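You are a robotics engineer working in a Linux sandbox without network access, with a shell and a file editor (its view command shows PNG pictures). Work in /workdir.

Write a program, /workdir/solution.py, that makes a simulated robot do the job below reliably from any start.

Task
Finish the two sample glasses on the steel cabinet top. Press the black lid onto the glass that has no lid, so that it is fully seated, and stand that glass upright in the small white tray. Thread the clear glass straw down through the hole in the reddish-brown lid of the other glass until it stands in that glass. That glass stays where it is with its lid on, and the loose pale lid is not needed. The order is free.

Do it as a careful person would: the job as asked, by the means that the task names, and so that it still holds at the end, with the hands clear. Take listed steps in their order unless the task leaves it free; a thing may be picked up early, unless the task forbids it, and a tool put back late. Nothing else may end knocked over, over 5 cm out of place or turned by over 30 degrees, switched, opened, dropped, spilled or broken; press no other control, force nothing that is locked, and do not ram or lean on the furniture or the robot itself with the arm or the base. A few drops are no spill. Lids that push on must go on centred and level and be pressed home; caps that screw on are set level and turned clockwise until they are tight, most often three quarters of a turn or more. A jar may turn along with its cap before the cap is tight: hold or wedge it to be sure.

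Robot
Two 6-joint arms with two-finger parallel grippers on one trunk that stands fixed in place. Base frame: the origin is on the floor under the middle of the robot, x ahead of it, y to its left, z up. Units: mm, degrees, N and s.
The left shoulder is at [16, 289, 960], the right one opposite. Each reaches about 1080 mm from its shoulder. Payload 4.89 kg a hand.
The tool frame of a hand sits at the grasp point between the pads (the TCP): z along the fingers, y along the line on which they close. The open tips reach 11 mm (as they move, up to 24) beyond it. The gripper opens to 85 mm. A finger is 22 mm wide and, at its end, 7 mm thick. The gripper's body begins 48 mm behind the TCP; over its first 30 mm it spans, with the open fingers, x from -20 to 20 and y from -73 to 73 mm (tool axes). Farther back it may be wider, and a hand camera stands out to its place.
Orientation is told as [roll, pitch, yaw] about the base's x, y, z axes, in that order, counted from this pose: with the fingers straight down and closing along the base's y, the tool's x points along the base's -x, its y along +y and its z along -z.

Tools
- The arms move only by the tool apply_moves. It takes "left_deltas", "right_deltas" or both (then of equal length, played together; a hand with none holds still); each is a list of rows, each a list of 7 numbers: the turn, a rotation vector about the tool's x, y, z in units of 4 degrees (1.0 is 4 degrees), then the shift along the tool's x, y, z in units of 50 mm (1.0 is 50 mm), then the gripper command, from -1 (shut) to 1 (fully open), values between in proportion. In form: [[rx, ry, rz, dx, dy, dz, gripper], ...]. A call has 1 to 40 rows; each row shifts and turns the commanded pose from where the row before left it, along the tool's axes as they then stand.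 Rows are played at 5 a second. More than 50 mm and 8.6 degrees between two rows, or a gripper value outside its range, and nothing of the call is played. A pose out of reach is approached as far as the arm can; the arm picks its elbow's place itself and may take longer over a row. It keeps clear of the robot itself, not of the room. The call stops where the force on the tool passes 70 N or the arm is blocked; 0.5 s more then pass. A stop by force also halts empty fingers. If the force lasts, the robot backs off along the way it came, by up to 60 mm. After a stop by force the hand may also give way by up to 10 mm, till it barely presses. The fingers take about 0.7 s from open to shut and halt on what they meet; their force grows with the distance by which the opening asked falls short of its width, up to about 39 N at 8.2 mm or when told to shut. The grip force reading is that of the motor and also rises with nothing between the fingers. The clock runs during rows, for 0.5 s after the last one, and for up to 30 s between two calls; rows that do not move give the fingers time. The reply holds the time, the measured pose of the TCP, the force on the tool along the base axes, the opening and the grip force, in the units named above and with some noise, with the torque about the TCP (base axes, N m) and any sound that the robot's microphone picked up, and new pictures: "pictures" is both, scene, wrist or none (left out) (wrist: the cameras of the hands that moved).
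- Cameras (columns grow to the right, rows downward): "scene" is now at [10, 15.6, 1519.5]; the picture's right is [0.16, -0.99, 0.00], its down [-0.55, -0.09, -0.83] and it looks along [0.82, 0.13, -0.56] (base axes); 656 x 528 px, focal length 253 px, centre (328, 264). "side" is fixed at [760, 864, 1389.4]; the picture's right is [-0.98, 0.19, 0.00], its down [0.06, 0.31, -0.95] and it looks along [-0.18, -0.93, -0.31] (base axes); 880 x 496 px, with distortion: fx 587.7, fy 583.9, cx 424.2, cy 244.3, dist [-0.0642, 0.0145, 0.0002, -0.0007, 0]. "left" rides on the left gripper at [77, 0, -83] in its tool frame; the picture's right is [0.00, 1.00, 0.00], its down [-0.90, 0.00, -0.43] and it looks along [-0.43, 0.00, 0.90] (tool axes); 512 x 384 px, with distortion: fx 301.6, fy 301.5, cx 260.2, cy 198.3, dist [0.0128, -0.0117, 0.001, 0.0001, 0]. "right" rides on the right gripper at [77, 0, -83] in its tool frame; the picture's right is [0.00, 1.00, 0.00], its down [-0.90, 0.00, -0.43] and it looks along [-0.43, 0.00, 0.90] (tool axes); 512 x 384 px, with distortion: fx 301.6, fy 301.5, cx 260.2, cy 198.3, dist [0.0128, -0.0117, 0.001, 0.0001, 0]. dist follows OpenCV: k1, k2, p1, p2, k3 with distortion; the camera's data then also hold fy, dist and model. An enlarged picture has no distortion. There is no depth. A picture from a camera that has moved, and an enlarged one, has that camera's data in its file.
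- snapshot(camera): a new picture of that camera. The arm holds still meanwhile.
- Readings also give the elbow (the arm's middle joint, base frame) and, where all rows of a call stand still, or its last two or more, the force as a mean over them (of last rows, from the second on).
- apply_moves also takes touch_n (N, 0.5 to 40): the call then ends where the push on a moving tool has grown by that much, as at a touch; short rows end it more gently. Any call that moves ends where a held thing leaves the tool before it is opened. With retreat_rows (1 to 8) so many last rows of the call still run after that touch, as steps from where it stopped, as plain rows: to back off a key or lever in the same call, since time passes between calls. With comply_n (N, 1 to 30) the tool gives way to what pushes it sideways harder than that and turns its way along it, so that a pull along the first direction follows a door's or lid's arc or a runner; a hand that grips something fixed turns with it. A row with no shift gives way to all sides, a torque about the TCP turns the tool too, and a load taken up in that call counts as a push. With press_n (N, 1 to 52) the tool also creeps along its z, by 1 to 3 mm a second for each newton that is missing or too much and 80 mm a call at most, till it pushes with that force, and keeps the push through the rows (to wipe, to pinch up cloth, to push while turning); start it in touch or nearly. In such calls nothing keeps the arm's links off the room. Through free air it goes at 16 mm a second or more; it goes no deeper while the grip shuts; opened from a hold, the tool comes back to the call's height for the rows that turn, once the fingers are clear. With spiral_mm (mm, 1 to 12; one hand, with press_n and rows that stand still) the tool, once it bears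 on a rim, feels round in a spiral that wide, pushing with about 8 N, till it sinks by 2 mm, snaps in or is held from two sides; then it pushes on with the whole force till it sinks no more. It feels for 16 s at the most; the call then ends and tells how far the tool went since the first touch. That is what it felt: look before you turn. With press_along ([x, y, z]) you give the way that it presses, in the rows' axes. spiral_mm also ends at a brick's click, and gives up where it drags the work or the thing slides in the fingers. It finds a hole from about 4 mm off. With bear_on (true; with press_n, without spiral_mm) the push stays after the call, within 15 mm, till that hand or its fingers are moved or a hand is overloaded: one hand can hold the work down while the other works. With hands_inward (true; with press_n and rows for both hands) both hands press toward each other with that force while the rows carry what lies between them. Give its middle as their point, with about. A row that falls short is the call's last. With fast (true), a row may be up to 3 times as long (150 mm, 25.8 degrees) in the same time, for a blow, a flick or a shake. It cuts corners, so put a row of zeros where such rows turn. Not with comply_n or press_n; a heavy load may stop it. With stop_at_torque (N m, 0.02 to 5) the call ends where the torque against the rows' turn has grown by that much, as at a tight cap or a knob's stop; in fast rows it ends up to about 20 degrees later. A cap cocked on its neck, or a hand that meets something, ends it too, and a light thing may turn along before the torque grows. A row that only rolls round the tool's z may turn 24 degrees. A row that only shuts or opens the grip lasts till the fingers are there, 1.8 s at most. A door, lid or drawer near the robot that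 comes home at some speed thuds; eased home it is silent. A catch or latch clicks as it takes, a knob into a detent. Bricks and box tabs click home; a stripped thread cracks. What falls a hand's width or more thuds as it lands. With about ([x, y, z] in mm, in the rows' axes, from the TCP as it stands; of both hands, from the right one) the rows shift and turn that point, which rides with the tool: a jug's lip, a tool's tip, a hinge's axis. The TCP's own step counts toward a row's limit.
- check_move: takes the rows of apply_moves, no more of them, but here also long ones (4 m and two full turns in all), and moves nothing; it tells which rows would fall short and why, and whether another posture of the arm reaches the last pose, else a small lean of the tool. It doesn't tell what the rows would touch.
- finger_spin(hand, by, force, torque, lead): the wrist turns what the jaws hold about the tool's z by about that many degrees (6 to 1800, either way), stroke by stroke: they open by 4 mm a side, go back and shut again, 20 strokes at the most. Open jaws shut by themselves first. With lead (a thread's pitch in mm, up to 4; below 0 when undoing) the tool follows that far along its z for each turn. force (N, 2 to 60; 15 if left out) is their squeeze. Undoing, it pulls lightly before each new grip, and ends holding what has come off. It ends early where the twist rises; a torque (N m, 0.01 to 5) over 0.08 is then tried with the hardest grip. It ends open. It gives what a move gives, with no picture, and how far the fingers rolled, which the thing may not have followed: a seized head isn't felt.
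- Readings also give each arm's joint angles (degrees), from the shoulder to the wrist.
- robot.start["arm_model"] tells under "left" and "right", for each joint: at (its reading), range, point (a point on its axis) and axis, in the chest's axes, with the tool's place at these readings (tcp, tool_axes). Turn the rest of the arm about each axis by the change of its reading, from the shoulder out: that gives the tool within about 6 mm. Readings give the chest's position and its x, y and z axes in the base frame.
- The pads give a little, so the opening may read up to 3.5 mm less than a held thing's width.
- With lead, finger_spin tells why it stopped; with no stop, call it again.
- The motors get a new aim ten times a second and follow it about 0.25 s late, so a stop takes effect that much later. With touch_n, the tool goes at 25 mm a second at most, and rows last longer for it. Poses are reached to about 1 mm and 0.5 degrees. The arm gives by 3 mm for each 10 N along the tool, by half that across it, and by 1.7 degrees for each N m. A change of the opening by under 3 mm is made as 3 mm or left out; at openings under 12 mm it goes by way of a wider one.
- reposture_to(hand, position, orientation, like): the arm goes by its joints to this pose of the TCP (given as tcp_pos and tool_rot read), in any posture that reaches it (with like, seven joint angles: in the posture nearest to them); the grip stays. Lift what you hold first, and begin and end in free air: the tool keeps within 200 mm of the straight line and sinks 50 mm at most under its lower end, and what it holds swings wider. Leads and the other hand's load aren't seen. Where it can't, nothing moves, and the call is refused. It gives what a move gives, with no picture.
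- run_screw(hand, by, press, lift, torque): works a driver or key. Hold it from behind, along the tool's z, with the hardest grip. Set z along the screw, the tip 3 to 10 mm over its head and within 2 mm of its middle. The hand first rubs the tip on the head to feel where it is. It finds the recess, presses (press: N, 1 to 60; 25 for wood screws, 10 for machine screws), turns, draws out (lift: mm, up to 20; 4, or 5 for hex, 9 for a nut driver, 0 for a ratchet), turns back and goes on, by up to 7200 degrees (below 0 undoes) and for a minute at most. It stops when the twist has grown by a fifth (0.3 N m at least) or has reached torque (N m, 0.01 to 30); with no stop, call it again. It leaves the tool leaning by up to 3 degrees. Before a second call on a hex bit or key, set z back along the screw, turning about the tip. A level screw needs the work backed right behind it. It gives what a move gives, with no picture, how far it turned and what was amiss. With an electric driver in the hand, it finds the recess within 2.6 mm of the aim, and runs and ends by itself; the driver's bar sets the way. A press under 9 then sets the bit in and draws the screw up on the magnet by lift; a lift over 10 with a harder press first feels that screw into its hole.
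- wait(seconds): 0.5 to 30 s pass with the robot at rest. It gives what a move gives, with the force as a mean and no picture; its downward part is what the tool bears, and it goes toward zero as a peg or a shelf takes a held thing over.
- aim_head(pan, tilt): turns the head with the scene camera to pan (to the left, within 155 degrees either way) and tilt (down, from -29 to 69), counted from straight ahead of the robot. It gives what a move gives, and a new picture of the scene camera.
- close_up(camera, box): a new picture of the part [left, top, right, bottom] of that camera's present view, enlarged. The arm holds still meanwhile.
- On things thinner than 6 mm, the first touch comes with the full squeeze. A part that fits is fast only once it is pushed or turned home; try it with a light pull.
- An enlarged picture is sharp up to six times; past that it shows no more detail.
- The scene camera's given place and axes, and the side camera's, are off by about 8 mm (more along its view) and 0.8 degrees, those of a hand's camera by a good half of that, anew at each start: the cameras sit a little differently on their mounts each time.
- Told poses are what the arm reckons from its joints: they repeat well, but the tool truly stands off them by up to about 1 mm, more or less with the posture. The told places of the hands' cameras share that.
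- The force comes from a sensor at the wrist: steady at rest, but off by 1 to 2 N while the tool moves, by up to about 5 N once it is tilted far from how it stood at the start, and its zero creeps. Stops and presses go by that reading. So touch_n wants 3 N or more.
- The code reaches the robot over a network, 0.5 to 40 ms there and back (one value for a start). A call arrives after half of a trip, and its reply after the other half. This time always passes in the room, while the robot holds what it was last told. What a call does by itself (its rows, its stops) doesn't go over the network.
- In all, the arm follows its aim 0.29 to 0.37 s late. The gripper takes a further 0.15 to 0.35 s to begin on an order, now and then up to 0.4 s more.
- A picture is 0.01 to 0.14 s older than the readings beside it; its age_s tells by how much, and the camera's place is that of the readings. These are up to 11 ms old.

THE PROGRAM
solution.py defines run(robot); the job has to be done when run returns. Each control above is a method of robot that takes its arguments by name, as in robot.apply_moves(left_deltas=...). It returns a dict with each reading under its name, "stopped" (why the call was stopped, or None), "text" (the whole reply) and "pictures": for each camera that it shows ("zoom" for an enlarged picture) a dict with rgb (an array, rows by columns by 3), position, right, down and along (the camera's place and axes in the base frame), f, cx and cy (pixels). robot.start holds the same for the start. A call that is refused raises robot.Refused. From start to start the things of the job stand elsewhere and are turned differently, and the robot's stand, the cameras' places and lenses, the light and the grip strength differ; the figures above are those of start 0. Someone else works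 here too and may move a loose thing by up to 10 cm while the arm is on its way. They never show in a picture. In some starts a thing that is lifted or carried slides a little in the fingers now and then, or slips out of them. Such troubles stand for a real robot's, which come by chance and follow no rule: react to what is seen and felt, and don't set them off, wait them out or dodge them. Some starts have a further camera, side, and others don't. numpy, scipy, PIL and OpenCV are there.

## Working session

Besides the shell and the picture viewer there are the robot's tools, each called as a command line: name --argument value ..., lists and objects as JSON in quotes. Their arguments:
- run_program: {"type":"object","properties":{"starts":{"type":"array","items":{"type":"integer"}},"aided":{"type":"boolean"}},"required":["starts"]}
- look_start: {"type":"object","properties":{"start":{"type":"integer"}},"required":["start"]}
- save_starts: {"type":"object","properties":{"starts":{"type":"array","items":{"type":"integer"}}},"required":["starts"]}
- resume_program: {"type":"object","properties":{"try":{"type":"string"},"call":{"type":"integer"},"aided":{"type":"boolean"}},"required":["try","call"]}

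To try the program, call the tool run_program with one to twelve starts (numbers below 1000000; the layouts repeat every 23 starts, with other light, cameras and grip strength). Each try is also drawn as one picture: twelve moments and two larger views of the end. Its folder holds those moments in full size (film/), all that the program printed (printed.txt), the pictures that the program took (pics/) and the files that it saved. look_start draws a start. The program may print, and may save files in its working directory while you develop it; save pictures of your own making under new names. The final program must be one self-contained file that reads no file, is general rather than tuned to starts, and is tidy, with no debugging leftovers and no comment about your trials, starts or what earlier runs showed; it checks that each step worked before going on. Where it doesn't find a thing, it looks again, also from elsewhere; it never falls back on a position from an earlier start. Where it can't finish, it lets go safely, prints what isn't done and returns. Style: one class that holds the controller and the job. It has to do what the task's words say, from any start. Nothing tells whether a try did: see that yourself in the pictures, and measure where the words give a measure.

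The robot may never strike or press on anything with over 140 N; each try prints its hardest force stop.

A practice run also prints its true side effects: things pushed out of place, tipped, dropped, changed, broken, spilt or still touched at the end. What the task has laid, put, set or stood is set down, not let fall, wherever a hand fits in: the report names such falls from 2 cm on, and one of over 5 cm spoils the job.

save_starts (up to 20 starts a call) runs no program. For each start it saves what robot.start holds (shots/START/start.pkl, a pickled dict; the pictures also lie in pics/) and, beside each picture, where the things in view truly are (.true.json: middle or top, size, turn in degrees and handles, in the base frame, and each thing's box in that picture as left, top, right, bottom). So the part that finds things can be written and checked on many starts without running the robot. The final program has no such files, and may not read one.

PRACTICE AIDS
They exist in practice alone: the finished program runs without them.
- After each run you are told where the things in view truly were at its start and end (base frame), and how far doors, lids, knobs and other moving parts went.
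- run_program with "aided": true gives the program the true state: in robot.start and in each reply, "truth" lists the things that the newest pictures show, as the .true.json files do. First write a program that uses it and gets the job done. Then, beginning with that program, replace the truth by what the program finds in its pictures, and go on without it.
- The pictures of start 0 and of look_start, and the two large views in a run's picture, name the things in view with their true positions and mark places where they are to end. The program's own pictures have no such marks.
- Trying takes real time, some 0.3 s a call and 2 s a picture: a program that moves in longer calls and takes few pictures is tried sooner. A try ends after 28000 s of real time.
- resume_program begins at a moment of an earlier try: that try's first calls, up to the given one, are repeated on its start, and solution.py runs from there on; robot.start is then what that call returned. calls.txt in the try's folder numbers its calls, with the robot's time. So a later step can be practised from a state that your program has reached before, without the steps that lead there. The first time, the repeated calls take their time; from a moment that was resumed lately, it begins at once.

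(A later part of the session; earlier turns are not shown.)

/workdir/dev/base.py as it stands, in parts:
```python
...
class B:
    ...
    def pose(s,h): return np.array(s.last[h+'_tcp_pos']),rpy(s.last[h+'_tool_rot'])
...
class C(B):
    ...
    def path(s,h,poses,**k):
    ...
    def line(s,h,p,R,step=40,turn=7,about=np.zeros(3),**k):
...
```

View /tmp/m1.png

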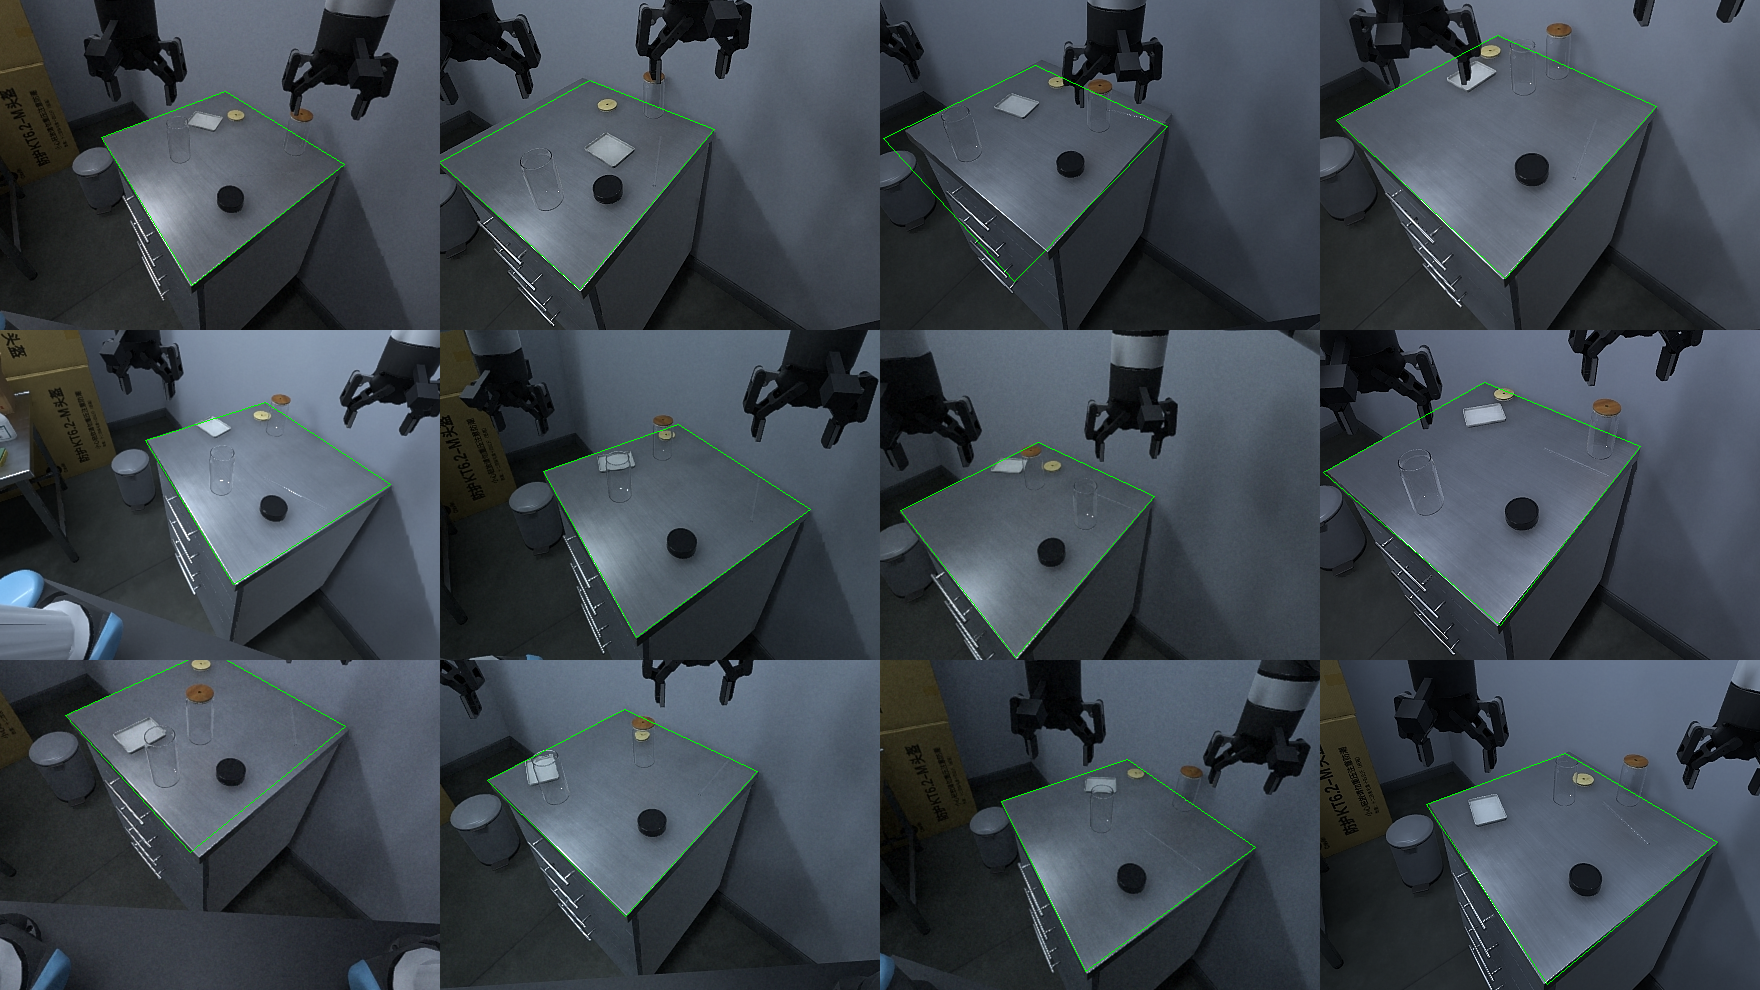

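```bash
mkdir -p /workdir/src && cd /workdir && cat > src/a_head.py <<'E'
"""Cap the open glass and stand it in the tray; thread the straw into the lidded glass."""
import cv2
import numpy as np
from scipy import ndimage, optimize
from scipy.spatial.transform import Rotation

HANDS = ("left", "right")
UP = np.array([0.0, 0.0, 1.0])
DOWN = np.diag([-1.0, 1.0, -1.0])
MIRROR = np.array([1.0, -1.0, 1.0])

# Sizes of the work (mm).
TABLE = 911.0
GLASS_RADIUS, GLASS_HEIGHT = 36.0, 148.0
CAP_RADIUS, CAP_HEIGHT, PLUG_LENGTH = 37.5, 33.0, 9.0
LID_RADIUS, LID_TOP = 35.0, 154.0
TRAY_SIZE, TRAY_HEIGHT = (125.0, 95.0), 12.0
STRAW_LENGTH, STRAW_RADIUS = 200.0, 4.0


class Trouble(Exception):
    """A step did not work out."""


def turn(axis, degrees):
    """Rotation matrix about a unit vector."""
    return Rotation.from_rotvec(np.radians(degrees) * np.asarray(axis, float)).as_matrix()


def attitude(yaw, lean=0.0, roll=0.0):
    """Tool axes: fingers down, leant `lean` toward the heading `yaw`, rolled about themselves."""
    return turn(UP, yaw) @ turn([0, 1, 0], -lean) @ DOWN @ turn(UP, roll)


def heading(degrees):
    """Level unit vector."""
    return np.array([np.cos(np.radians(degrees)), np.sin(np.radians(degrees)), 0.0])


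def unit(vector):
    return vector / np.linalg.norm(vector, axis=-1, keepdims=True)


def at_height(point, z):
    return np.array([point[0], point[1], z], float)


def apart(a, b):
    """Level distance between two points."""
    return float(np.hypot(a[0] - b[0], a[1] - b[1]))


class Job:
    """The controller of both arms and the job that it does."""

    def __init__(self, robot):
        self.robot = robot
        self.state = robot.start
        self.rng = np.random.default_rng(0)
        self.aim = {hand: self.pose(hand) for hand in HANDS}
        self.jaws = {hand: 1.0 for hand in HANDS}
        self.load = {hand: np.zeros((0, 4)) for hand in HANDS}
        self.things = {}
        self.corners = None
        self.read_arm_model(robot.start)

E
cat > src/b_kin.py <<'E'
    # ------------------------------------------------------------------ kinematics

    def read_arm_model(self, start):
        """Link sizes of the right arm; the left one is its mirror image."""
        model = start["arm_model"]["right"]
        point, across = np.array(model["point"]), np.array(model["axis"][1])
        self.base = point[0] + start["chest position"]
        self.offsets = (point[[1, 3, 5]] - point[0]) @ across
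        upper = point[3] - point[1]
        self.links = np.linalg.norm(
            [upper - (upper @ across) * across, point[4] - point[3], point[6] - point[5],
             model["tcp"] - point[6]], axis=1)
        self.limits = np.delete(np.array(model["range"]), 2, axis=0)

    def solve(self, hand, places, axes):
        """Joint angles, spare travel (degrees) and arm spheres for a series of tool poses."""
        places, axes = np.reshape(places, (-1, 3)), np.reshape(axes, (-1, 3, 3))
        side = MIRROR if hand == "left" else np.ones(3)
        tool_x, tool_z = axes[:, :, 0] * side, axes[:, :, 2] * side
        upper, fore, link, tool = self.links
        wrist = places * side - tool * tool_z - self.base
        spread = np.maximum(np.hypot(wrist[:, 0], wrist[:, 1]), self.offsets[2] + 1)
        pan = np.arctan2(wrist[:, 1], wrist[:, 0]) - np.arcsin(self.offsets[2] / spread)
        out = np.stack([np.cos(pan), np.sin(pan), 0 * pan], 1)
        across = np.cross(UP, out)
        bend = np.arccos(np.clip((tool_z * across).sum(1), -1, 1))
        pitch = np.arctan2(-(tool_z * out).sum(1), -tool_z[:, 2])
        ahead = np.cos(pitch)[:, None] * out - np.sin(pitch)[:, None] * UP
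        knuckle = wrist - link * ahead
        reach, rise = (knuckle * out).sum(1), knuckle[:, 2]
        cosine = (reach ** 2 + rise ** 2 - upper ** 2 - fore ** 2) / (2 * upper * fore)
        elbow = np.arccos(np.clip(cosine, -1, 1))
        lift = np.arctan2(reach, rise) - np.arctan2(fore * np.sin(elbow), upper + fore * np.cos(elbow))
        roll = np.arctan2((tool_x * np.cross(ahead, tool_z)).sum(1), -(tool_x * ahead).sum(1))
        angles = np.degrees(np.stack([pan, lift, elbow, lift + elbow - pitch, bend, roll], 1))
        angles[:, 3] = (angles[:, 3] + 76) % 360 - 76
        spare = np.minimum(angles - self.limits[:, 0], self.limits[:, 1] - angles).min(1) - 4
        spare = np.minimum.reduce([spare, angles[:, 2] - 16, angles[:, 4] - 14, (spread - 200) / 4])

        joint = upper * (np.sin(lift)[:, None] * out + np.cos(lift)[:, None] * UP)
        inner = (self.offsets[1] - self.offsets[2]) * across + knuckle
        limbs = [(self.offsets[0] * across, joint + self.offsets[0] * across, 6, 64),
                 (joint, inner, 8, 50), (inner - 20 * across, knuckle, 4, 47),
                 (knuckle - 20 * ahead, wrist, 3, 47), (wrist - 20 * tool_z, wrist + 125 * tool_z, 5, 45)]
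        centres = np.concatenate([np.linspace(a, b, n, axis=1) for a, b, n, _ in limbs], 1)
        radii = np.concatenate([[r] * n for _, _, n, r in limbs])
        return angles, spare, (centres + self.base) * side, radii

    @staticmethod
    def finger_tips(width):
        """How far the finger tips reach beyond the TCP at an opening."""
        return 11 + 13 * np.sqrt(max(0.0, 1 - (width / 85) ** 2))

    def spheres(self, hand, places, axes, width=None, load=None):
        """Joint angles, spare travel and the spheres that cover arm, gripper, camera and load."""
        places, axes = np.reshape(places, (-1, 3)), np.reshape(axes, (-1, 3, 3))
        width = self.state[hand + "_grip_width"] if width is None else width
        half, tip = width / 2, self.finger_tips(width)
        finger = [[6, half + 4, tip - 6, 6], [-6, half + 4, tip - 6, 6], [0, half + 3, tip - 22, 12],
                  [0, half + 9, tip - 45, 15], [0, 35 + half / 2, -60, 20], [0, 36, -85, 24]]
        body = [[0, 0, -75, 28], [0, 0, -105, 40], [80, 0, -93, 30], [55, 0, -115, 22]]
        parts = np.vstack([body, finger, finger * np.array([1, -1, 1, 1]),
                           self.load[hand] if load is None else load])
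        angles, spare, centres, radii = self.solve(hand, places, axes)
        held = places[:, None] + np.einsum("nij,kj->nki", axes, parts[:, :3])
        return angles, spare, np.concatenate([centres, held], 1), np.concatenate([radii, parts[:, 3]])

    def posts(self, ignore):
        """The things on the cabinet and the robot's mast as upright cylinders (x, y, radius, top)."""
        posts = [[0.0, 0.0, 80.0, 1620.0]]
        shapes = {"glass": (GLASS_RADIUS + 2, GLASS_HEIGHT + CAP_HEIGHT - PLUG_LENGTH),
                  "jar": (GLASS_RADIUS, LID_TOP), "cap": (CAP_RADIUS, CAP_HEIGHT),
                  "spare": (LID_RADIUS, 15.0), "tray": (72.0, TRAY_HEIGHT),
                  "standing straw": (GLASS_RADIUS, STRAW_LENGTH + 10)}
        for name, thing in self.things.items():
            if name in ignore:
                continue
            if name == "straw":
                posts += [[*(thing[:2] + s * heading(thing[2])[:2]), 10.0, TABLE + 2 * STRAW_RADIUS]
                          for s in np.linspace(-92, 92, 11)]
            else:
                posts.append([thing[0], thing[1], shapes[name][0], TABLE + shapes[name][1]])
        return np.array(posts)

    def room(self, hand, places, axes, ignore=(), **hand_shape):
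        """Joint angles and the least room (mm) around the arm at each pose; below 0 where it can't be."""
        angles, spare, centres, radii = self.spheres(hand, places, axes, **hand_shape)
        posts = self.posts(ignore)
        beside = np.linalg.norm(centres[:, :, None, :2] - posts[:, :2], axis=-1) - posts[:, 2]
        above = centres[:, :, None, 2] - posts[:, 3]
        gaps = np.hypot(np.maximum(beside, 0), np.maximum(above, 0)) + np.minimum(np.maximum(beside, above), 0)
        gaps = gaps.min(2)
        floor = centres[:, :, 2] - TABLE + (radii < 21) * (30 if "table" in ignore else 0)
        gaps = np.minimum(gaps, np.where(centres[:, :, 0] > 120, floor, np.inf))
        if self.corners is not None:
            normal = unit(np.cross(self.corners[3] - self.corners[2], UP))
            gaps = np.minimum(gaps, (centres - self.corners[2]) @ normal)
        if "arm" not in ignore:
            other = HANDS[hand == "left"]
            _, _, others, sizes = self.spheres(other, *self.pose(other))
            gaps = np.minimum(gaps, (np.linalg.norm(centres[:, :, None] - others[0], axis=-1) - sizes).min(2))
        return angles, np.minimum((gaps - radii).min(1), np.where(spare > 0, 15 + 2 * spare, spare - 1))

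    @staticmethod
    def between(start, goal, step=30.0, degrees=6.0, about=np.zeros(3)):
        """Poses after `start` up to `goal`; the tool's point `about` goes in a straight line."""
        (p0, r0), (p1, r1) = start, goal
        swing = Rotation.from_matrix(r0.T @ r1).as_rotvec()
        count = int(max(1, np.ceil(np.linalg.norm(p1 - p0) / step - 1e-6),
                        np.ceil(np.degrees(np.linalg.norm(swing)) / degrees - 1e-6)))
        share = np.arange(1, count + 1)[:, None] / count
        axes = r0 @ Rotation.from_rotvec(share * swing).as_matrix()
        a0, a1 = p0 + r0 @ about, p1 + r1 @ about
        return a0 + share * (a1 - a0) - axes @ about, axes

    def room_along(self, hand, poses, **options):
        """The least room on straight legs through the poses; below 0 where a joint would jump."""
        legs = [self.between(a, b, 20.0, 5.0) for a, b in zip(poses, poses[1:])]
        places = np.concatenate([[poses[0][0]]] + [leg[0] for leg in legs])
        axes = np.concatenate([[poses[0][1]]] + [leg[1] for leg in legs])
        angles, room = self.room(hand, places, axes, **options)
        return room.min() if np.abs(np.diff(angles, axis=0)).max(initial=0) < 25 else -100.0

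E
cat > dev/off.py <<'E'
"""offline harness: Job with true things"""
import pickle,json,glob,sys,numpy as np
np.set_printoptions(precision=1,suppress=True,linewidth=170)
def source(): return ''.join(open(f).read() for f in sorted(glob.glob('/workdir/src/[a-y]_*.py')))
G={}; exec(compile(source(),'sol','exec'),G); globals().update({k:v for k,v in G.items() if not k.startswith('__')})
class Fake:
    class Refused(Exception): pass
    def __init__(s,st): s.start=st
if not hasattr(Job,'pose'):
    Job.pose=lambda s,h:(np.array(s.state[h+'_tcp_pos']),Rotation.from_euler('xyz',s.state[h+'_tool_rot'],degrees=True).as_matrix()@DOWN)
def truth(n):
    th={}
    for s in (n,n%23,n%23+23):
        for f in glob.glob(f'/workdir/shots/{s}/pics/*.true.json'):
            for t in json.load(open(f))['things']: th.setdefault(t['name'],t)
    return th
def corners(lid):
    c=np.array([lid[0]-212,lid[1]+62,911.]); u,v=heading(45)*615,heading(-45)*605
    return np.array([c,c+u,c+u+v,c+v])
def load(n):
    j=Job(Fake(pickle.load(open(f'/workdir/shots/{n}/start.pkl','rb')))); th=truth(n)
    for k,name in dict(glass='drinking glass',jar='dark-lidded drinking glass',cap='black plastic lid',tray='white weighing tray',straw='glass straw').items():
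        t=th[name]; c=t.get('centre') or t['top']; j.things[k]=np.array([c[0],c[1],t['yaw']])
    j.corners=corners(j.things['cap'])
    return j
E
cat > /tmp/t.py <<'E'
import sys; sys.path.insert(0,'/workdir/dev')
from off import *
j=load(0); print(j.links,j.offsets,j.base)
for h in HANDS: print(j.solve(h,*j.pose(h))[:2], j.state[h+'_joint angles'], j.room(h,*j.pose(h))[1])
print(j.corners, unit(np.cross(j.corners[3]-j.corners[2],UP)))
for n in range(23):
    j=load(n); T=j.things; out=[]
    for name,ig in (('glass',('glass','arm','cap')),('tray',('glass','arm','cap'))):
        ys=np.arange(-135,91,15); res=[]
        for y in ys:
            R=attitude(y,70); p=at_height(T[name],1020)
            res.append(j.room_along('left',[(p-90*R[:,2]+[0,0,10],R),(p,R)],ignore=ig,width=85))
        out.append(' '.join('%3d'%max(r,-9) for r in res))
    print(n,*out,sep=' | ')
E
python /tmp/t.py
```

```text
[425.  391.9 141.4 142. ] [138.    6.9 134.1] [  60.  -420.   960.1]
(array([[ 18.7, -24.1,  97.6,  73.5,  90. ,  18.7]]), array([42.3])) [18.7, -13.7, 0.0, 75.3, 61.5, 90.0, 18.7] [99.5]
(array([[ 27. , -14.8,  94.7,  79.8,  90. ,  27. ]]), array([59.9])) [27.0, -5.5, 0.0, 71.9, 66.4, 90.0, 27.0] [134.9]
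[[ 248.    97.   911. ]
 [ 682.9  531.9  911. ]
 [1110.7  104.1  911. ]
 [ 675.8 -330.8  911. ]] [-0.7  0.7  0. ]
0 |  26  35  35  29  27  -9  -9  -9  -9  -9  -9  -9  -9  27  28  35 |  -9  -9  35  27  21  -9  -9  -9  -9  -9  -9  -9  -9  28  27  -9
1 |  32  35  35  27  11  -9  -9  -9  -9  -9  -9  -9  22  27  35  35 |  35  35  27  16  -9  -9  -9  -9  -9  -9  -9  -9  27  28  31  -9
2 |  24  35  35  31  27  -2  -9  -9  -9  -9  -9  -9  -9  25  27  35 |  -9  -9  34  27   8  -9  -9  -9  -9  -9  -9  -9  -9  11  23  -9
3 |  -9  23  23  19  -9  -9  -9  -9  -9  -9  -9  -9  17   0  -9  -9 |  -9  -9  33  27   6  -9  -9  -9  -9  -9  -9  -9  -9  27  10  -9
4 |  35  35  32  27   2  -9  -9  -9  -9  -9  -9  -9  27  27  35  35 |  -9  -9  35  28  27  -9  -9  -9  -9  -9  -9  -9  -9   9  27  -6
5 |  24  35  35  30  27  -4  -9  -9  -9  -9  -9  -9  -9  27  27  35 |  -9  30  35  33  27   5  -9  -9  -9  -9  -9  -9  -9  -3   2  -9
6 |  -2  25  27  -5  -9  -9  -9  -9  -9  -9  -9   9  27  34  35  -9 |  -9  -9  -9  28  27  -9  -9  -9  -9  -9  -9  -9  -9  -9  -9  -9
7 |  29  35  35  27  27  -9  -9  -9  -9  -9  -9  -9   4  27  33  35 |  -9  -9  28  27  -7  -9  -9  -9  -9  -9  -9  -9  -2  27  -9  -9
8 |  23  26  32  27   0  -9  -9  -9  -9  -9  -9  -9  27  29  35  35 |  26  35  35  29  27  -8  -9  -9  -9  -9  -9  -9  -9  -9  -9  -9
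9 |  23  23  30  30  27  -5  -9  -9  -9  -9  -9  -9  -9  27  27  35 |  21  33  35  34  27  10  -9  -9  -9  -9  -9  -9  -9  -1  27  31
10 |  35  35  32  27   1  -9  -9  -9  -9  -9  -9  -9  11  27  35  31 |  -9  -9  35  27  18  -9  -9  -9  -9  -9  -9  -9  -9  28  25  -9
11 |  -9  35  28  27  -9  -9  -9  -9  -9  -9  -9  -9   9  21   2  -9 |  23  35  35  32  27   1  -9  -9  -9  -9  -9  -9  -9  10  27  34
12 |  27  35  35  28  27  -9  -9  -9  -9  -9  -9  -9  -1  27  31  35 |  32  35  35  27  18  -9  -9  -9  -9  -9  -9  -9  -8  27  29  21
13 |  35  28  27  -9  -9  -9  -9  -9  -9  -9  -9  25  25  20  19  -9 |  19  29  35  -9  -9  -9  -9  -9  -9  -9  -9  -9  -9  -2  27  31
14 |  16  23  23  23  -7  -9  -9  -9  -9  -9  -9  -9  19  27  35  35 |  28  35  35  28  27  -9  -9  -9  -9  -9  -9  -9  -9  27  27  15
15 |  -9  -9  35  27   8  -9  -9  -9  -9  -9  -9  -9  -9  26  27  -9 |  25  35  35  30  27  -4  -9  -9  -9  -9  -9  -9  -9  19  27  35
16 |  29  35  35  27  27  -9  -9  -9  -9  -9  -9  -9  -5  27  30  35 |  -9  -9  35  27  27  -9  -9  -9  -9  -9  -9  -9  -9  -9  -9  -9
17 |  35  35  27   2  -9  -9  -9  -9  -9  -9  -9  -9  27  29  35  -9 |  30  35  35  27  25  -9  -9  -9  -9  -9  -9  -9  -1  27  31  35
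18 |  35  28  27  -9  -9  -9  -9  -9  -9  -9  -9  -9  11  35  35  24 |  -9  -1  35  29  27  -8  -9  -9  -9  -9  -9  -9  -9   8  27  34
19 |  35  35  30  27  -6  -9  -9  -9  -9  -9  -9  -9  26  27  35  35 |  -9  -9  -9  27  16  -9  -9  -9  -9  -9  -9  -9  -9   6  18  -9
20 |  -9   4  10   1  -9  -9  -9  -9  -9  -9  -9  -7   1  -9  -9  -9 |  -9  -1  35  27  14  -9  -9  -9  -9  -9  -9  -9  -9  27  27  -9
21 |  -9  -9  -9  -9  -9  -9  -9  -9  -9  -9  -9   0  27  -9  -9  -9 |  35  35  32  27   2  -9  -9  -9  -9  -9  -9  -9   6  27  33  35
22 |  23  35  35  32  27   1  -9  -9  -9  -9  -9  -9  -9  10  27  34 |  -9  -9  33  27   5  -9  -9  -9  -9  -9  -9  -9  -9  27  29  -9
```

```bash
cd /workdir && python - <<'E'
s=open('src/b_kin.py').read()
a=s.index("        upper = point[3] - point[1]"); b=s.index("        self.limits")
s=s[:a]+'''        self.links = (np.linalg.norm(np.cross(point[3] - point[1], across)), np.linalg.norm(point[4] - point[3]),
                      abs((point[6] - point[5]) @ axis[5]), abs((model["tcp"] - point[5]) @ axis[6]))
'''+s[b:]
s=s.replace('''        point, across = np.array(model["point"]), np.array(model["axis"][1])
''','''        point, axis = np.array(model["point"]), np.array(model["axis"])
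        across = axis[1]
''')
open('src/b_kin.py','w').write(s)
E
python /tmp/t.py
```

```text
(np.float64(425.0305693267834), np.float64(391.9061749960059), np.float64(100.01105999999999), np.float64(241.99344000000002)) [138.    6.9 134.1] [  60.  -420.   960.1]
(array([[ 18.6, -13.7,  75.4,  61.6,  90. ,  18.6]]), array([42.3])) [18.7, -13.7, 0.0, 75.3, 61.5, 90.0, 18.7] [99.6]
(array([[27. , -5.5, 71.9, 66.4, 90. , 27. ]]), array([55.9])) [27.0, -5.5, 0.0, 71.9, 66.4, 90.0, 27.0] [126.9]
[[ 248.    97.   911. ]
 [ 682.9  531.9  911. ]
 [1110.7  104.1  911. ]
 [ 675.8 -330.8  911. ]] [-0.7  0.7  0. ]
0 |  22  33  35  35  -9  -9  -9  35  32  32  34  35  30  27  34  35 |  -9  -9  -9  30  27  35  35  34  32  32  34  35  35  27  -9  -9
1 |  26  35  35  33  -9  -9  18  15  26  34  35  30  27  32  35  35 |  -9  35  30  27  35  35  33  32  32  35  35  31  27  33  -9  -9
2 |  20  30  35  -9  -9  -9  -9  35  32  32  34  35  32  27  32  35 |  -9  -9  -9  28  27  35  35  33  32  32  35  35  31   2  -9  -9
3 |  -9  -9  23  24  35  35  34  32  32  34  35  32  17  -9  -9  -9 |  -9  -9  -9  27  27  35  35  33  32  32  35  35  33  27  -9  -9
4 |  28  35  35  30  27  29  23  22  32  34  35  29  27  33  35  35 |  -9  -9  -9  34  27  31  35  35  32  32  33  35  35  27  25  -9
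5 |  21  31  35  -9  -9  -9  -9  35  32  32  34  35  31  27  33  35 |  -9  -9  29  35  -9  -9  -9  35  33  32  32  35  35  28   2  -9
6 |  -8  19  27  27  35  35  32  32  33  35  30  21   0   5  -9  -9 |  -9  -9  -9  25  27  34  35  35  32   6  -9  -9  -9  -9  -9  -9
7 |  24  34  35  35  -9  -9  -9  17  23  33  35  35  27  29  35  35 |  -9  -9  -9  27  31  35  35  32  32  33  35  35  30  -9  -9  -9
8 |  23  26  35  31  -9  -9  -5  -6  23  35   9   8  27  35  35  32 |  22  32  35  -9  -9  -9  -9  32  32  32  35  35  13  -9  -9  -9
9 |  21  23  30  -9  -9  -9  -9  29  29  32  34  35  29  27  34  35 |  -9  -4  35  -9  -9  -9  -9  -9  33  31  32  35  35  27  27  19
10 |  30  35  35  28  27  35  35  32  32  33  35  35  27  29  35  16 |  -9  -9  -9  29  27  35  35  33  32  32  34  35  35  27  -9  -9
11 |  -9  -9  34  27  31  33  35  32  32  33  35  35  27  21  -9  -9 |  -9  30  35  -9  -9  -9  -9  35  32  32  33  35  35  27  29  35
12 |  22  31  35  -9  -9  -9  -9  -2  16  32  35  35  27  28  35  35 |  -9  35  35  31  27  33  35  33  32  32  35  35  29  27  35  -9
13 |  26  29  27  30  35  35  32  32  34  32  17   9  -9  -9  -9  -9 |  16  24  -9  -9  -9  -9  -9  -9  -9  32  32  35  35  27  27  32
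14 |  16  23  23  23  27  35  35  32  32  27  27  31  27  30  35  -9 |  -9  34  35  34  27  29  35  35  32  32  34  34  33  27  32  15
15 |  -9  -9  15  30  27  27  23  23  23  25  34  35  35  27  -9  -9 |  -9  32  35  35  -9  -9  -9  35  32  32  33  35  34  27  30  35
16 |  24  34  35  35  -9  -9  35  29  32  32  35  35  27  27  35  35 |  -9  -9  -9  32  27  33  35  34  19  -1  -9  -9  -9  -9  -9  -9
17 |  -1  35  29  27  24  26  33  32  32  35  35  30  27  34  -9  -9 |  25  35  35  34  27  28  35  33  32  32  35  35  27  27  35  35
18 |  35  35  28  27  21  -4  -1  31  -9  -9  -9  -9  32  -1  -9  -9 |  -9  -9  25  35  27  29  35  35  32  32  33  35  35  27  28  -9
19 |  32  35  35  27  27  35  35  32  32  34  35  32  27  32  35  20 |  -9  -9  -9  28  27  35  35  33  32  32  34  35  11  -9  -9  -9
20 |  -9  -2  10  19  31  35  33  32  32  21  11   5   1  -9  -9  -9 |  -9  -9  31  29  27  35  35  33  32  32  35  35  33  27  -9  -9
21 |  -9  -9  -9  -9  -9  -9  11  28  33  35  34  26  -9  -9  -9  -9 |  30  35  35  28  27  35  35  33  32  33  35  35  27  28  35  -9
22 |  -9  30  35  -9  -9  -9  -9  35  33  32  33  35  35  27  29  35 |  -9  -9  -1  27  27  35  35  33  32  32  35  35  32  27  -9  -9
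```

```bash
cd /workdir && cat > /tmp/t.py <<'E'
import sys; sys.path.insert(0,'/workdir/dev')
from off import *
for n in range(23):
    j=load(n); T=j.things; T['glass']=T['tray'].copy(); del T['cap']; out=[]
    for h in HANDS:
      for roll in (0,180):
        o=[]
        for beta in (0,15,30):
            best=-99
            for end in (0,180):
                y=T['straw'][2]+end; R=attitude(y,beta,roll); g=at_height(T['straw'],915)-78*heading(y)
                p=g-20*R[:,2]+[0,0,1]
                best=max(best,j.room_along(h,[(p+[0,0,120],R),(p,R)],ignore=('straw','table','arm'),width=30))
            ok=[]
            for y in range(-180,180,10):
                R=attitude(y,90-beta,180-roll); p=at_height(T['jar'],1096)-20*R[:,2]
                ok.append(j.room_along(h,[(p+[0,0,175],R),(p,R)],ignore=('arm','jar'),width=30))
            o.append('%3d/%2d'%(max(best,-9),(np.array(ok)>20).sum()))
        out.append(' '.join(o))
    print('%2d'%n,*out,sep=' | ')
E
python /tmp/t.py
```

```text
 0 |  31/ 0  30/ 7  28/10 |  31/ 0  30/13  28/13 |  31/ 0  30/ 5  28/ 8 |  31/ 0  30/10  28/11
 1 |  31/ 0  30/ 1  28/ 1 |  31/ 0  30/ 1  28/ 1 |  31/ 0  30/ 1  28/ 6 |  31/ 0  30/ 5  28/ 9
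 2 |  -9/ 0  -9/ 8  -9/10 |  -9/ 0  -9/13  -9/13 |  17/ 0  16/ 8  -1/13 |  17/ 0  16/13  -1/16
 3 |  31/ 0  30/ 2  28/ 5 |  31/ 0  30/ 8  28/ 8 |  31/ 0  30/ 4  28/ 5 |  31/ 0  30/ 8  28/ 8
 4 |  31/ 0  30/ 5  28/ 8 |  31/ 0  30/10  28/11 |  31/ 0  30/ 3  28/ 5 |  31/ 0  30/ 7  28/ 8
 5 |  31/ 0  30/ 4  28/11 |  31/ 0  30/ 9  28/ 9 |  31/ 0  30/ 0  28/ 2 |  31/ 0  30/ 6  28/ 5
 6 |  31/ 0  30/ 7  28/12 |  31/ 0  30/13  28/15 |  20/ 0  26/ 3  28/ 6 |  20/ 0  26/ 9  28/ 9
 7 |  31/ 0  30/ 5  28/ 8 |  15/ 0  30/10  28/11 |  31/ 0  30/ 8  28/12 |  15/ 0  30/13  28/15
 8 |  22/ 0  30/ 7  28/16 |  22/ 0  30/11  28/13 |  31/ 0  30/10  28/15 |  16/ 0  18/15  18/18
 9 |  31/ 0  30/ 5  28/12 |  -9/ 0  -9/11  -9/15 |  31/ 0  30/ 6  28/10 |  31/ 0  30/11  28/13
10 |  31/ 0  30/ 7  28/ 8 |  31/ 0  30/12  28/11 |  31/ 0  30/ 4  28/ 6 |  31/ 0  30/ 7  28/ 9
11 |  30/ 0  30/ 2  28/ 6 |  30/ 0  30/ 6  28/ 9 |  31/ 0  30/ 4  28/ 7 |  31/ 0  30/ 8  28/10
12 |  31/ 0  30/ 4  28/10 |  28/ 0  30/ 6  28/12 |  31/ 0  30/ 4  28/ 7 |  31/ 0  30/ 9  28/10
13 |  -3/ 0  30/ 5  28/14 |  -3/ 0  30/ 7  28/13 |  18/ 0   0/ 7  -9/ 8 |  18/ 0   0/12  -9/11
14 |  31/ 0  30/ 3  28/12 |  31/ 0  30/ 3  28/ 8 |  31/ 0  30/ 0  28/ 3 |  31/ 0  30/ 5  28/ 6
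15 |  31/ 0  30/ 2  28/ 7 |  31/ 0  24/ 6  24/10 |  31/ 0  30/ 5  28/ 7 |  31/ 0  30/10  28/10
16 |  29/ 0  30/ 6  24/13 |  29/ 0  30/12  28/16 |  10/ 0  29/ 5  24/ 8 |  10/ 0  29/10  28/11
17 |  31/ 0  30/ 3  28/ 6 |  -2/ 0  -2/ 3  -2/ 6 |  31/ 0  30/ 2  28/ 6 |  31/ 0  30/ 7  28/ 9
18 |  31/ 0  30/ 7  28/ 9 |  23/ 0  25/12  25/12 |  31/ 0  30/ 5  28/ 9 |  31/ 0  30/10  28/12
19 |  -9/ 0  -9/ 8  -9/11 |  -9/ 0  -9/13  -9/14 |  31/ 0  30/ 4  28/10 |  31/ 0  30/10  28/13
20 |  31/ 0  30/ 4  28/ 7 |  23/ 0  24/ 9  24/10 |  31/ 0  30/ 4  28/ 6 |  31/ 0  30/ 7  28/ 8
21 |  31/ 0  30/ 3  28/ 6 |  31/ 0  30/ 3  28/ 7 |  31/ 0  30/ 4  28/ 9 |  31/ 0  30/ 9  28/10
22 |  31/ 0  30/ 6  28/ 9 |  31/ 0  -1/11  -1/12 |  31/ 1  30/ 8  28/12 |  31/ 0  30/12  28/14
```

```bash
cd /workdir && cat > /tmp/t2.py <<'E'
import sys; sys.path.insert(0,'/workdir/dev')
from off import *
j=load(8); T=j.things; T['glass']=T['tray'].copy(); del T['cap']
for y in range(-90,100,20):
    R=attitude(y,90,0); p=at_height(T['jar'],1096)-20*R[:,2]
    a,sp,c,r=j.spheres('left',p,R,30)
    print(y,a,sp,j.room('left',p,R,ignore=('arm','jar'),width=30)[1],(c[0,:,2]-r).min()-911,(c[0,:,2]-r).argmin())
E
python /tmp/t2.py
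```

```text
-90 [[  -2.8   24.    88.9   22.9    2.8 -180. ]] [-11.2] [-32.] -15.0 0
-70 [[ -1.3  32.2 113.5 235.7  18.7  -0. ]] [4.7] [-23.6] -15.0 0
-50 [[  5.3  27.2 123.6 240.8  45.3  -0. ]] [28.2] [16.9] -15.0 0
-30 [[ 17.5  26.  126.  242.   77.5  -0. ]] [27.] [17.9] -15.0 0
-10 [[ 30.8  29.  119.9 238.9 110.8   0. ]] [30.1] [17.9] -15.0 0
10 [[ 40.4  35.3 107.3 232.5 140.4   0. ]] [25.6] [17.9] -15.0 0
30 [[ 44.9  43.6  90.4 223.9 164.9   0. ]] [1.1] [17.2] -15.0 0
50 [[ 45.6  41.9  59.9  11.8 174.4 180. ]] [-9.] [-10.] -15.0 0
70 [[ 43.7  57.7  30.9  -1.3 156.3 180. ]] [-9.] [-10.] -15.0 0
90 [[ 40.2  73.9   0.  -16.1 139.8 180. ]] [-16.] [-17.] -15.0 0
```

```bash
cd /workdir && cat > src/c_move.py <<'E'
    def pose_at(self, hand, angles):
        """Tool poses for a series of joint angles."""
        pan, lift, elbow, wrist, bend, roll = np.radians(angles).T[:, :, None]
        out = np.hstack([np.cos(pan), np.sin(pan), 0 * pan])
        across = np.cross(UP, out)
        pitch = lift + elbow - wrist
        ahead = np.cos(pitch) * out - np.sin(pitch) * UP
        tool_z = np.sin(bend) * np.cross(ahead, -across) + np.cos(bend) * across
        tool_x = np.sin(roll) * np.cross(ahead, tool_z) - np.cos(roll) * ahead
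        upper, fore, link, tool = self.links
        places = (self.base + self.offsets[2] * across + link * ahead + tool * tool_z
                  + (upper * np.sin(lift) + fore * np.sin(lift + elbow)) * out
                  + (upper * np.cos(lift) + fore * np.cos(lift + elbow)) * UP)
        side = MIRROR if hand == "left" else np.ones(3)
        tool_x, tool_z = tool_x * side, tool_z * side
        return places * side, np.stack([tool_x, np.cross(tool_z, tool_x), tool_z], 2)

    def route(self, hand, goal, level=False, ignore=()):
        """Poses on a free way to the goal; a level way keeps the load upright, and low if it can."""
        start = self.aim[hand]
        angles, room = self.room(hand, [start[0], goal[0]], [start[1], goal[1]], ignore)
        need = min(18.0, room.min() - 2)
        if room[1] < -2:
            raise Trouble(f"the {hand} hand has no room at {np.round(goal[0])}")
        count = 1 + int(np.abs(angles[1] - angles[0]).max() // 25)
        share = np.linspace(0, 1, count + 1)[:, None]
        swing = Rotation.from_matrix(start[1].T @ goal[1]).as_rotvec()
        ways = [(start[0] + share * (goal[0] - start[0]), start[1] @ Rotation.from_rotvec(share * swing).as_matrix())]
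        if not level:
            ways.append(self.pose_at(hand, angles[0] + share * (angles[1] - angles[0])))
        for trial in range(900):
            places, axes = ways[trial % len(ways)]
            detour = np.zeros((2, 3))
            if trial >= len(ways):
                size = min(30 + 1.5 * trial, 200)
                detour = self.rng.normal(0, 0.5 * size, (2, 3))
                detour[:, 2] = 0 if level and trial < 400 else self.rng.uniform(0, 1.5 * size, 2)
            places = places + (1 - share) * detour[0] + share * detour[1]
            poses = [start, *zip(places, axes), goal]
            if self.room_along(hand, poses, ignore=ignore) >= need - max(0, trial - 600) / 25:
                return poses[1:]
        raise Trouble(f"the {hand} hand finds no free way to {np.round(goal[0])}")

    # ------------------------------------------------------------------ motion

    def call(self, name, **arguments):
        reply = getattr(self.robot, name)(**arguments)
        if "left_tcp_pos" in reply:
            self.state = reply
        return reply

    def pose(self, hand):
        """The measured place and axes of a tool."""
        angles = self.state[hand + "_tool_rot"]
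        return (np.array(self.state[hand + "_tcp_pos"], float),
                Rotation.from_euler("xyz", angles, degrees=True).as_matrix() @ DOWN)

    def width(self, hand):
        return self.state[hand + "_grip_width"]

    def play(self, hand, places, axes, **options):
        """Send a hand through the poses, one a row. Tells why it was stopped, or None."""
        for first in range(0, len(places), 40):
            rows = []
            for place, frame in zip(places[first:first + 40], axes[first:first + 40]):
                before, turned = self.aim[hand]
                swing = Rotation.from_matrix(turned.T @ frame).as_rotvec(degrees=True)
                rows.append([*map(float, swing / 4), *map(float, turned.T @ (place - before) / 50), self.jaws[hand]])
                self.aim[hand] = (place, frame)
            reply = self.call("apply_moves", **{hand + "_deltas": rows}, **options)
            if reply["stopped"]:
                self.aim[hand] = self.pose(hand)
                return reply["stopped"]
        return None

    def line(self, hand, place, axes=None, step=30.0, degrees=6.0, about=np.zeros(3), **options):
        """Move a hand in a straight line. Tells why it was stopped, or None."""
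        goal = (np.array(place, float), self.aim[hand][1] if axes is None else axes)
        return self.play(hand, *self.between(self.aim[hand], goal, step, degrees, about), **options)

    def shift(self, hand, offset, **options):
        return self.line(hand, self.aim[hand][0] + offset, **options)

    def settle(self, hand, place, axes, within=0.5):
        """Bring the measured pose of a free hand onto the wanted one."""
        for _ in range(4):
            now, turned = self.pose(hand)
            off = np.degrees(Rotation.from_matrix(turned.T @ axes).magnitude())
            self.aim[hand] = (now, turned)
            if np.linalg.norm(now - place) < within and off < 0.3:
                return
            self.line(hand, place, axes)

    def travel(self, hand, place, axes, level=False, ignore=()):
        """Take a hand through free air to a pose."""
        goal = (np.array(place, float), axes)
        poses = [self.aim[hand], *self.route(hand, goal, level, ignore)]
        pace = (22.0, 5.0) if len(self.load[hand]) else (42.0, 7.5)
        legs = [self.between(a, b, *pace) for a, b in zip(poses, poses[1:])]
        stopped = self.play(hand, *(np.concatenate(part) for part in zip(*legs)))
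        now, turned = self.pose(hand)
        miss = np.linalg.norm(now - goal[0]) + 100 * Rotation.from_matrix(turned.T @ axes).magnitude()
        if stopped or miss > 25:
            self.aim[hand] = (now, turned)
            raise Trouble(f"the {hand} hand did not get through: {stopped}")
        if miss > 3:
            self.settle(hand, *goal, within=1.5)

    def grip(self, hand, width):
        """Set the opening (0 is the full squeeze) and tell the opening reached."""
        self.jaws[hand] = float(np.clip(width / 42.5 - 1, -1, 1))
        self.rest(hand)
        return self.width(hand)

    def rest(self, hand, rows=3):
        """Hold still; tells the mean force and torque at the wrist."""
        self.call("apply_moves", **{hand + "_deltas": [[0, 0, 0, 0, 0, 0, self.jaws[hand]]] * rows})
        return np.array(self.state[hand + "_wrist_force"]), np.array(self.state[hand + "_wrist_torque"])

    def park(self, hand):
        """Take a hand out of the way and out of the head's sight line."""
        side = 1 if hand == "left" else -1
        self.travel(hand, [300, side * 330, 1260], attitude(-side * 10))

    def best_of(self, hand, options, enough=25.0, **shape):
        """Of (cost, poses) options the poses with room enough and the least cost."""
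        here = self.solve(hand, *self.aim[hand])[0][0]
        best, choice = -np.inf, None
        for cost, poses in options:
            room = self.room_along(hand, poses, **shape)
            effort = np.abs(self.solve(hand, *poses[0])[0][0] - here).max()
            merit = min(room, enough) - cost - effort / 60
            if room > 0 and merit > best:
                best, choice = merit, poses
        if choice is None:
            raise Trouble(f"the {hand} hand finds no room to work")
        return choice

E
cat > src/e_cap.py <<'E'
    # ------------------------------------------------------------------ the glass and its cap

    @staticmethod
    def drum(axes, centre, radius, height):
        """Small spheres, in tool axes, round an upright cylinder whose foot lies at `centre` from the TCP."""
        points = [centre + (radius - 5) * heading(a) + z * UP
                  for a in range(0, 360, 45) for z in np.linspace(5, height - 5, 2 + int(height // 70))]
        return np.column_stack([np.array(points) @ axes, np.full(len(points), 5.0)])

    @staticmethod
    def side_grip(spot, yaw, floor=TABLE):
        """The tool pose that holds a glass standing at a spot."""
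        axes = attitude(yaw, GRIP_LEAN)
        return at_height(spot, floor + GRIP_HEIGHT) + GRIP_DEPTH * axes[:, 2], axes

    def take_cap(self):
        """Pick the black cap up from above with the right hand, centred between the fingers both ways."""
        hand, height = "right", TABLE + CAP_GRIP
        self.grip(hand, 85)
        spot = self.things["cap"]
        options = [(0, [(at_height(spot, height + 60), attitude(yaw)), (at_height(spot, height), attitude(yaw)),
                        (at_height(spot, height), attitude(yaw + swing))])
                   for yaw in range(-180, 180, 15) for swing in (90, -90)]
        above, first, second = self.best_of(hand, options, ignore=("cap", "table"))
        self.travel(hand, *above)
        self.line(hand, *first, step=5, touch_n=6)
        self.grip(hand, 0)
        self.grip(hand, 85)
        self.line(hand, *second)
        self.settle(hand, *second)
        width = self.grip(hand, 0)
        print("cap width", width)
        self.load[hand] = self.drum(second[1], -CAP_GRIP * UP, CAP_RADIUS, CAP_HEIGHT)
        del self.things["cap"]
        self.shift(hand, 40 * UP, step=10)
        self.travel(hand, [380, -170, 1130], attitude(0))

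    def take_glass(self):
        hand = "left"
        self.grip(hand, 85)
        options = []
        for yaw in range(-135, 91, 5):
            place, axes = self.side_grip(self.things["glass"], yaw)
            options.append((0, [(place - 95 * heading(yaw), axes), (place, axes)]))
        before, grasp = self.best_of(hand, options, ignore=("glass",))
        self.travel(hand, *before)
        self.line(hand, *grasp, step=10)
        width = self.grip(hand, 0)
        print("glass width", width)
        self.load[hand] = self.drum(grasp[1], at_height(self.things["glass"], TABLE) - grasp[0], GLASS_RADIUS, GLASS_HEIGHT)
        del self.things["glass"]
        self.shift(hand, CARRY * UP, step=8)

    def bring_glass(self, near):
        hand = "left"
        options = []
        for dx in range(-60, 121, 30):
            for dy in range(-90, 91, 30):
                for yaw in range(-70, -19, 10):
                    spot = at_height(near, TABLE) + [dx, dy, 0]
                    place, axes = self.side_grip(spot, yaw)
                    gap = min(apart(spot, p) - p[2] for p in self.posts(()))
                    if gap > 50:
                        options.append((np.hypot(dx, dy) / 30 + abs(yaw + 45) / 10, [(place + CARRY * UP, axes), (place + CARRY * UP, axes)]))
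        above, _ = self.best_of(hand, options, enough=15, ignore=("arm",))
        self.travel(hand, *above, level=True)
        self.shift(hand, -(CARRY - 4) * UP, step=8)
        print(self.shift(hand, -10 * UP, step=1, touch_n=3))
        place, axes = self.pose(hand)
        return place - GRIP_DEPTH * axes[:, 2]

E
python - <<'E'
s=open('/workdir/src/a_head.py').read()
s=s.replace('''STRAW_LENGTH, STRAW_RADIUS = 200.0, 4.0
''','''STRAW_LENGTH, STRAW_RADIUS = 200.0, 4.0

# How things are held: heights of the TCP over their feet, the tool's lean, and how high they are carried.
GRIP_HEIGHT, GRIP_DEPTH, GRIP_LEAN = 109.0, 3.0, 70.0
CAP_GRIP = 27.0
CARRY = 30.0
''')
open('/workdir/src/a_head.py','w').write(s)
E
cat > dev/aid.py <<'E'

np.set_printoptions(precision=2,suppress=True,linewidth=170)
NAMES=dict(glass='drinking glass',jar='dark-lidded drinking glass',cap='black plastic lid',tray='white weighing tray',straw='glass straw')
class Aided(Job):
    def tru(s,cam='side'):
        try: r=s.call('snapshot',camera=cam)
        except s.robot.Refused: r=s.call('snapshot',camera='scene')
        return {t['name']:t for t in r.get('truth',[])}
    def know(s):
        th={t['name']:t for t in s.robot.start.get('truth',[])}
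        for k,name in NAMES.items():
            if name in th:
                t=th[name]; c=t.get('centre') or t['top']; s.things[k]=np.array([c[0],c[1],t['yaw']])
    def table(s,lid):
        c=np.array([lid[0]-212,lid[1]+62,911.]); u,v=heading(45)*615,heading(-45)*605
        s.corners=np.array([c,c+u,c+u+v,c+v])
    def show(s,*keys,cam='left'):
        t=s.tru(cam); return [(t[NAMES[k]]['centre'],t[NAMES[k]]['tilt'],t[NAMES[k]]['yaw']) if NAMES[k] in t else None for k in keys]
E
cat > dev/r1.py <<'E'
def run(robot):
    j=Aided(robot); j.know(); j.table(j.things['cap']); near=j.things['cap'].copy()
    j.park('left'); j.take_cap(); j.take_glass(); c=j.bring_glass(near)
    print(c,j.pose('left'),j.show('glass','cap'))
    j.travel('right',at_height(c,1059+27+25),attitude(0),ignore=('arm',))
    print(c,j.pose('right'),j.show('glass','cap',cam='right'))
E
cat > dev/b.sh <<'E'
#!/bin/bash
# b.sh runfile [params]
cd /workdir; cat src/[a-y]_*.py dev/aid.py dev/$1.py | sed "s/PARAMS/$2/" > solution.py
E
chmod +x dev/b.sh; dev/b.sh r1
cat > /tmp/t2.py <<'E'
import sys; sys.path.insert(0,'/workdir/dev')
from off import *
j=load(8)
for h in HANDS:
  for R in (attitude(-30,70,20),attitude(20,10,100)):
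    p=np.array([600,50,1100.]); a=j.solve(h,p,R)[0]; P,A=j.pose_at(h,a); print(P,abs(A-R).max())
E
python /tmp/t2.py
```

```text
[[ 600.   50. 1100.]] 6.661338147750939e-16
[[ 600.   50. 1100.]] 1.6653345369377348e-16
[[ 600.   50. 1100.]] 3.885780586188048e-16
[[ 600.   50. 1100.]] 2.220446049250313e-16
```

run_program --starts '[0,21]' --aided true

```text
start 0: the program crashed; ended at 28 s after 13 calls; force stops 0; side effects: black lid is still touched; picture: runs/092_start0/film.png
truly, at the start (base frame, mm): drinking glass middle [620.0, 218.0, 985.0], turned 93.0 degrees; white weighing tray top [831.0, 170.0, 913.0], turned -104.0 degrees; glass straw middle [578.0, -61.0, 915.0], turned 103.0 degrees; dark-lidded drinking glass middle [711.0, -165.0, 985.0], turned -178.0 degrees; black plastic lid middle [460.0, 35.0, 927.0], turned -45.0 degrees; dark bamboo lid middle [711.0, -165.0, 1058.0], turned -178.0 degrees
truly, at the end (base frame, mm): drinking glass middle [620.0, 218.0, 985.0], turned 93.0 degrees; white weighing tray top [831.0, 170.0, 913.0], turned -104.0 degrees; glass straw middle [578.0, -61.0, 915.0], turned 103.0 degrees; dark-lidded drinking glass middle [711.0, -165.0, 985.0], turned -178.0 degrees; black plastic lid middle [380.0, -170.0, 1120.0], turned -105.0 degrees; top supply cabinet drawer middle [619.0, 159.0, 779.0], slid to 0.0 (shut 0.0, open 475.0); dark bamboo lid middle [711.0, -165.0, 1058.0], turned -178.0 degrees; weighing tray middle [831.0, 170.0, 917.0], turned -104.0 degrees; bamboo lid middle [882.0, 47.0, 919.0], turned -45.0 degrees; second supply cabinet drawer middle [619.0, 159.0, 635.0], slid to 0.0 (shut 0.0, open 475.0)
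truly, parts that move: top supply cabinet drawer slides from 0 (shut) to 475 (open) mm: 0 at the start, 0 to 0 on the way, 0 at the end; second supply cabinet drawer slides from 0 (shut) to 475 (open) mm: 0 at the start, 0 to 0 on the way, 0 at the end
cap width 74.8
Traceback (most recent call last):
  File "solution.py", line 423, in run
    j.park('left'); j.take_cap(); j.take_glass(); c=j.bring_glass(near)
                                  ~~~~~~~~~~~~^^
  File "solution.py", line 377, in take_glass
    self.travel(hand, *before)
    ~~~~~~~~~~~^^^^^^^^^^^^^^^
  File "solution.py", line 298, in travel
    raise Trouble(f"the {hand} hand did not get through: {stopped}")
<run_path>.Trouble: the left hand did not get through: None

start 21: the program ran to its end; ended at 48 s after 21 calls; force stops 0; side effects: glass is still touched; black lid is still touched; picture: runs/092_start21/film.png
truly, at the start (base frame, mm): drinking glass middle [753.0, -173.0, 985.0], turned 50.0 degrees; white weighing tray top [636.0, 116.0, 913.0], turned -124.0 degrees; glass straw middle [564.0, -220.0, 915.0], turned 163.0 degrees; dark-lidded drinking glass middle [786.0, -31.0, 985.0], turned 165.0 degrees; black plastic lid middle [495.0, -71.0, 927.0], turned -45.0 degrees
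truly, at the end (base frame, mm): drinking glass middle [495.0, -72.0, 985.0], turned 30.0 degrees; white weighing tray top [636.0, 116.0, 913.0], turned -124.0 degrees; glass straw middle [564.0, -220.0, 915.0], turned 163.0 degrees; dark-lidded drinking glass middle [786.0, -31.0, 985.0], turned 165.0 degrees; black plastic lid middle [494.0, -70.0, 1099.0], turned -105.0 degrees; weighing tray middle [636.0, 116.0, 917.0], turned -124.0 degrees; dark bamboo lid middle [786.0, -31.0, 1058.0], turned 165.0 degrees; top supply cabinet drawer middle [654.0, 53.0, 779.0], slid to 0.0 (shut 0.0, open 475.0); second supply cabinet drawer middle [654.0, 53.0, 635.0], slid to 0.0 (shut 0.0, open 475.0); bamboo lid middle [925.0, -51.0, 919.0], turned -45.0 degrees
truly, parts that move: top supply cabinet drawer slides from 0 (shut) to 475 (open) mm: 0 at the start, 0 to 0 on the way, 0 at the end; second supply cabinet drawer slides from 0 (shut) to 475 (open) mm: 0 at the start, 0 to 0 on the way, 0 at the end
cap width 74.8
glass width 68.3
stopped in row 7 (left hand): the force on the tool changed by as much as was asked; the commanded pose now lies on the row's line, as far along as the tool got
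[ 494.64  -71.09 1020.03] (array([ 496.8,  -72.9, 1019. ]), array([[-0.26,  0.64,  0.72],
       [ 0.22,  0.77, -0.6 ],
       [-0.94, -0.  , -0.34]])) [([495.0, -72.0, 985.0], 0, 30.0), ([380.0, -169.0, 1118.0], 0, -105.0)]
[ 494.64  -71.09 1020.03] (array([ 494.2,  -70.3, 1109.6]), array([[-1.  , -0.  ,  0.  ],
       [-0.  ,  1.  , -0.01],
       [-0.  , -0.01, -1.  ]])) [([495.0, -72.0, 985.0], 0, 30.0), ([494.0, -70.0, 1099.0], 0, -105.0)]
```

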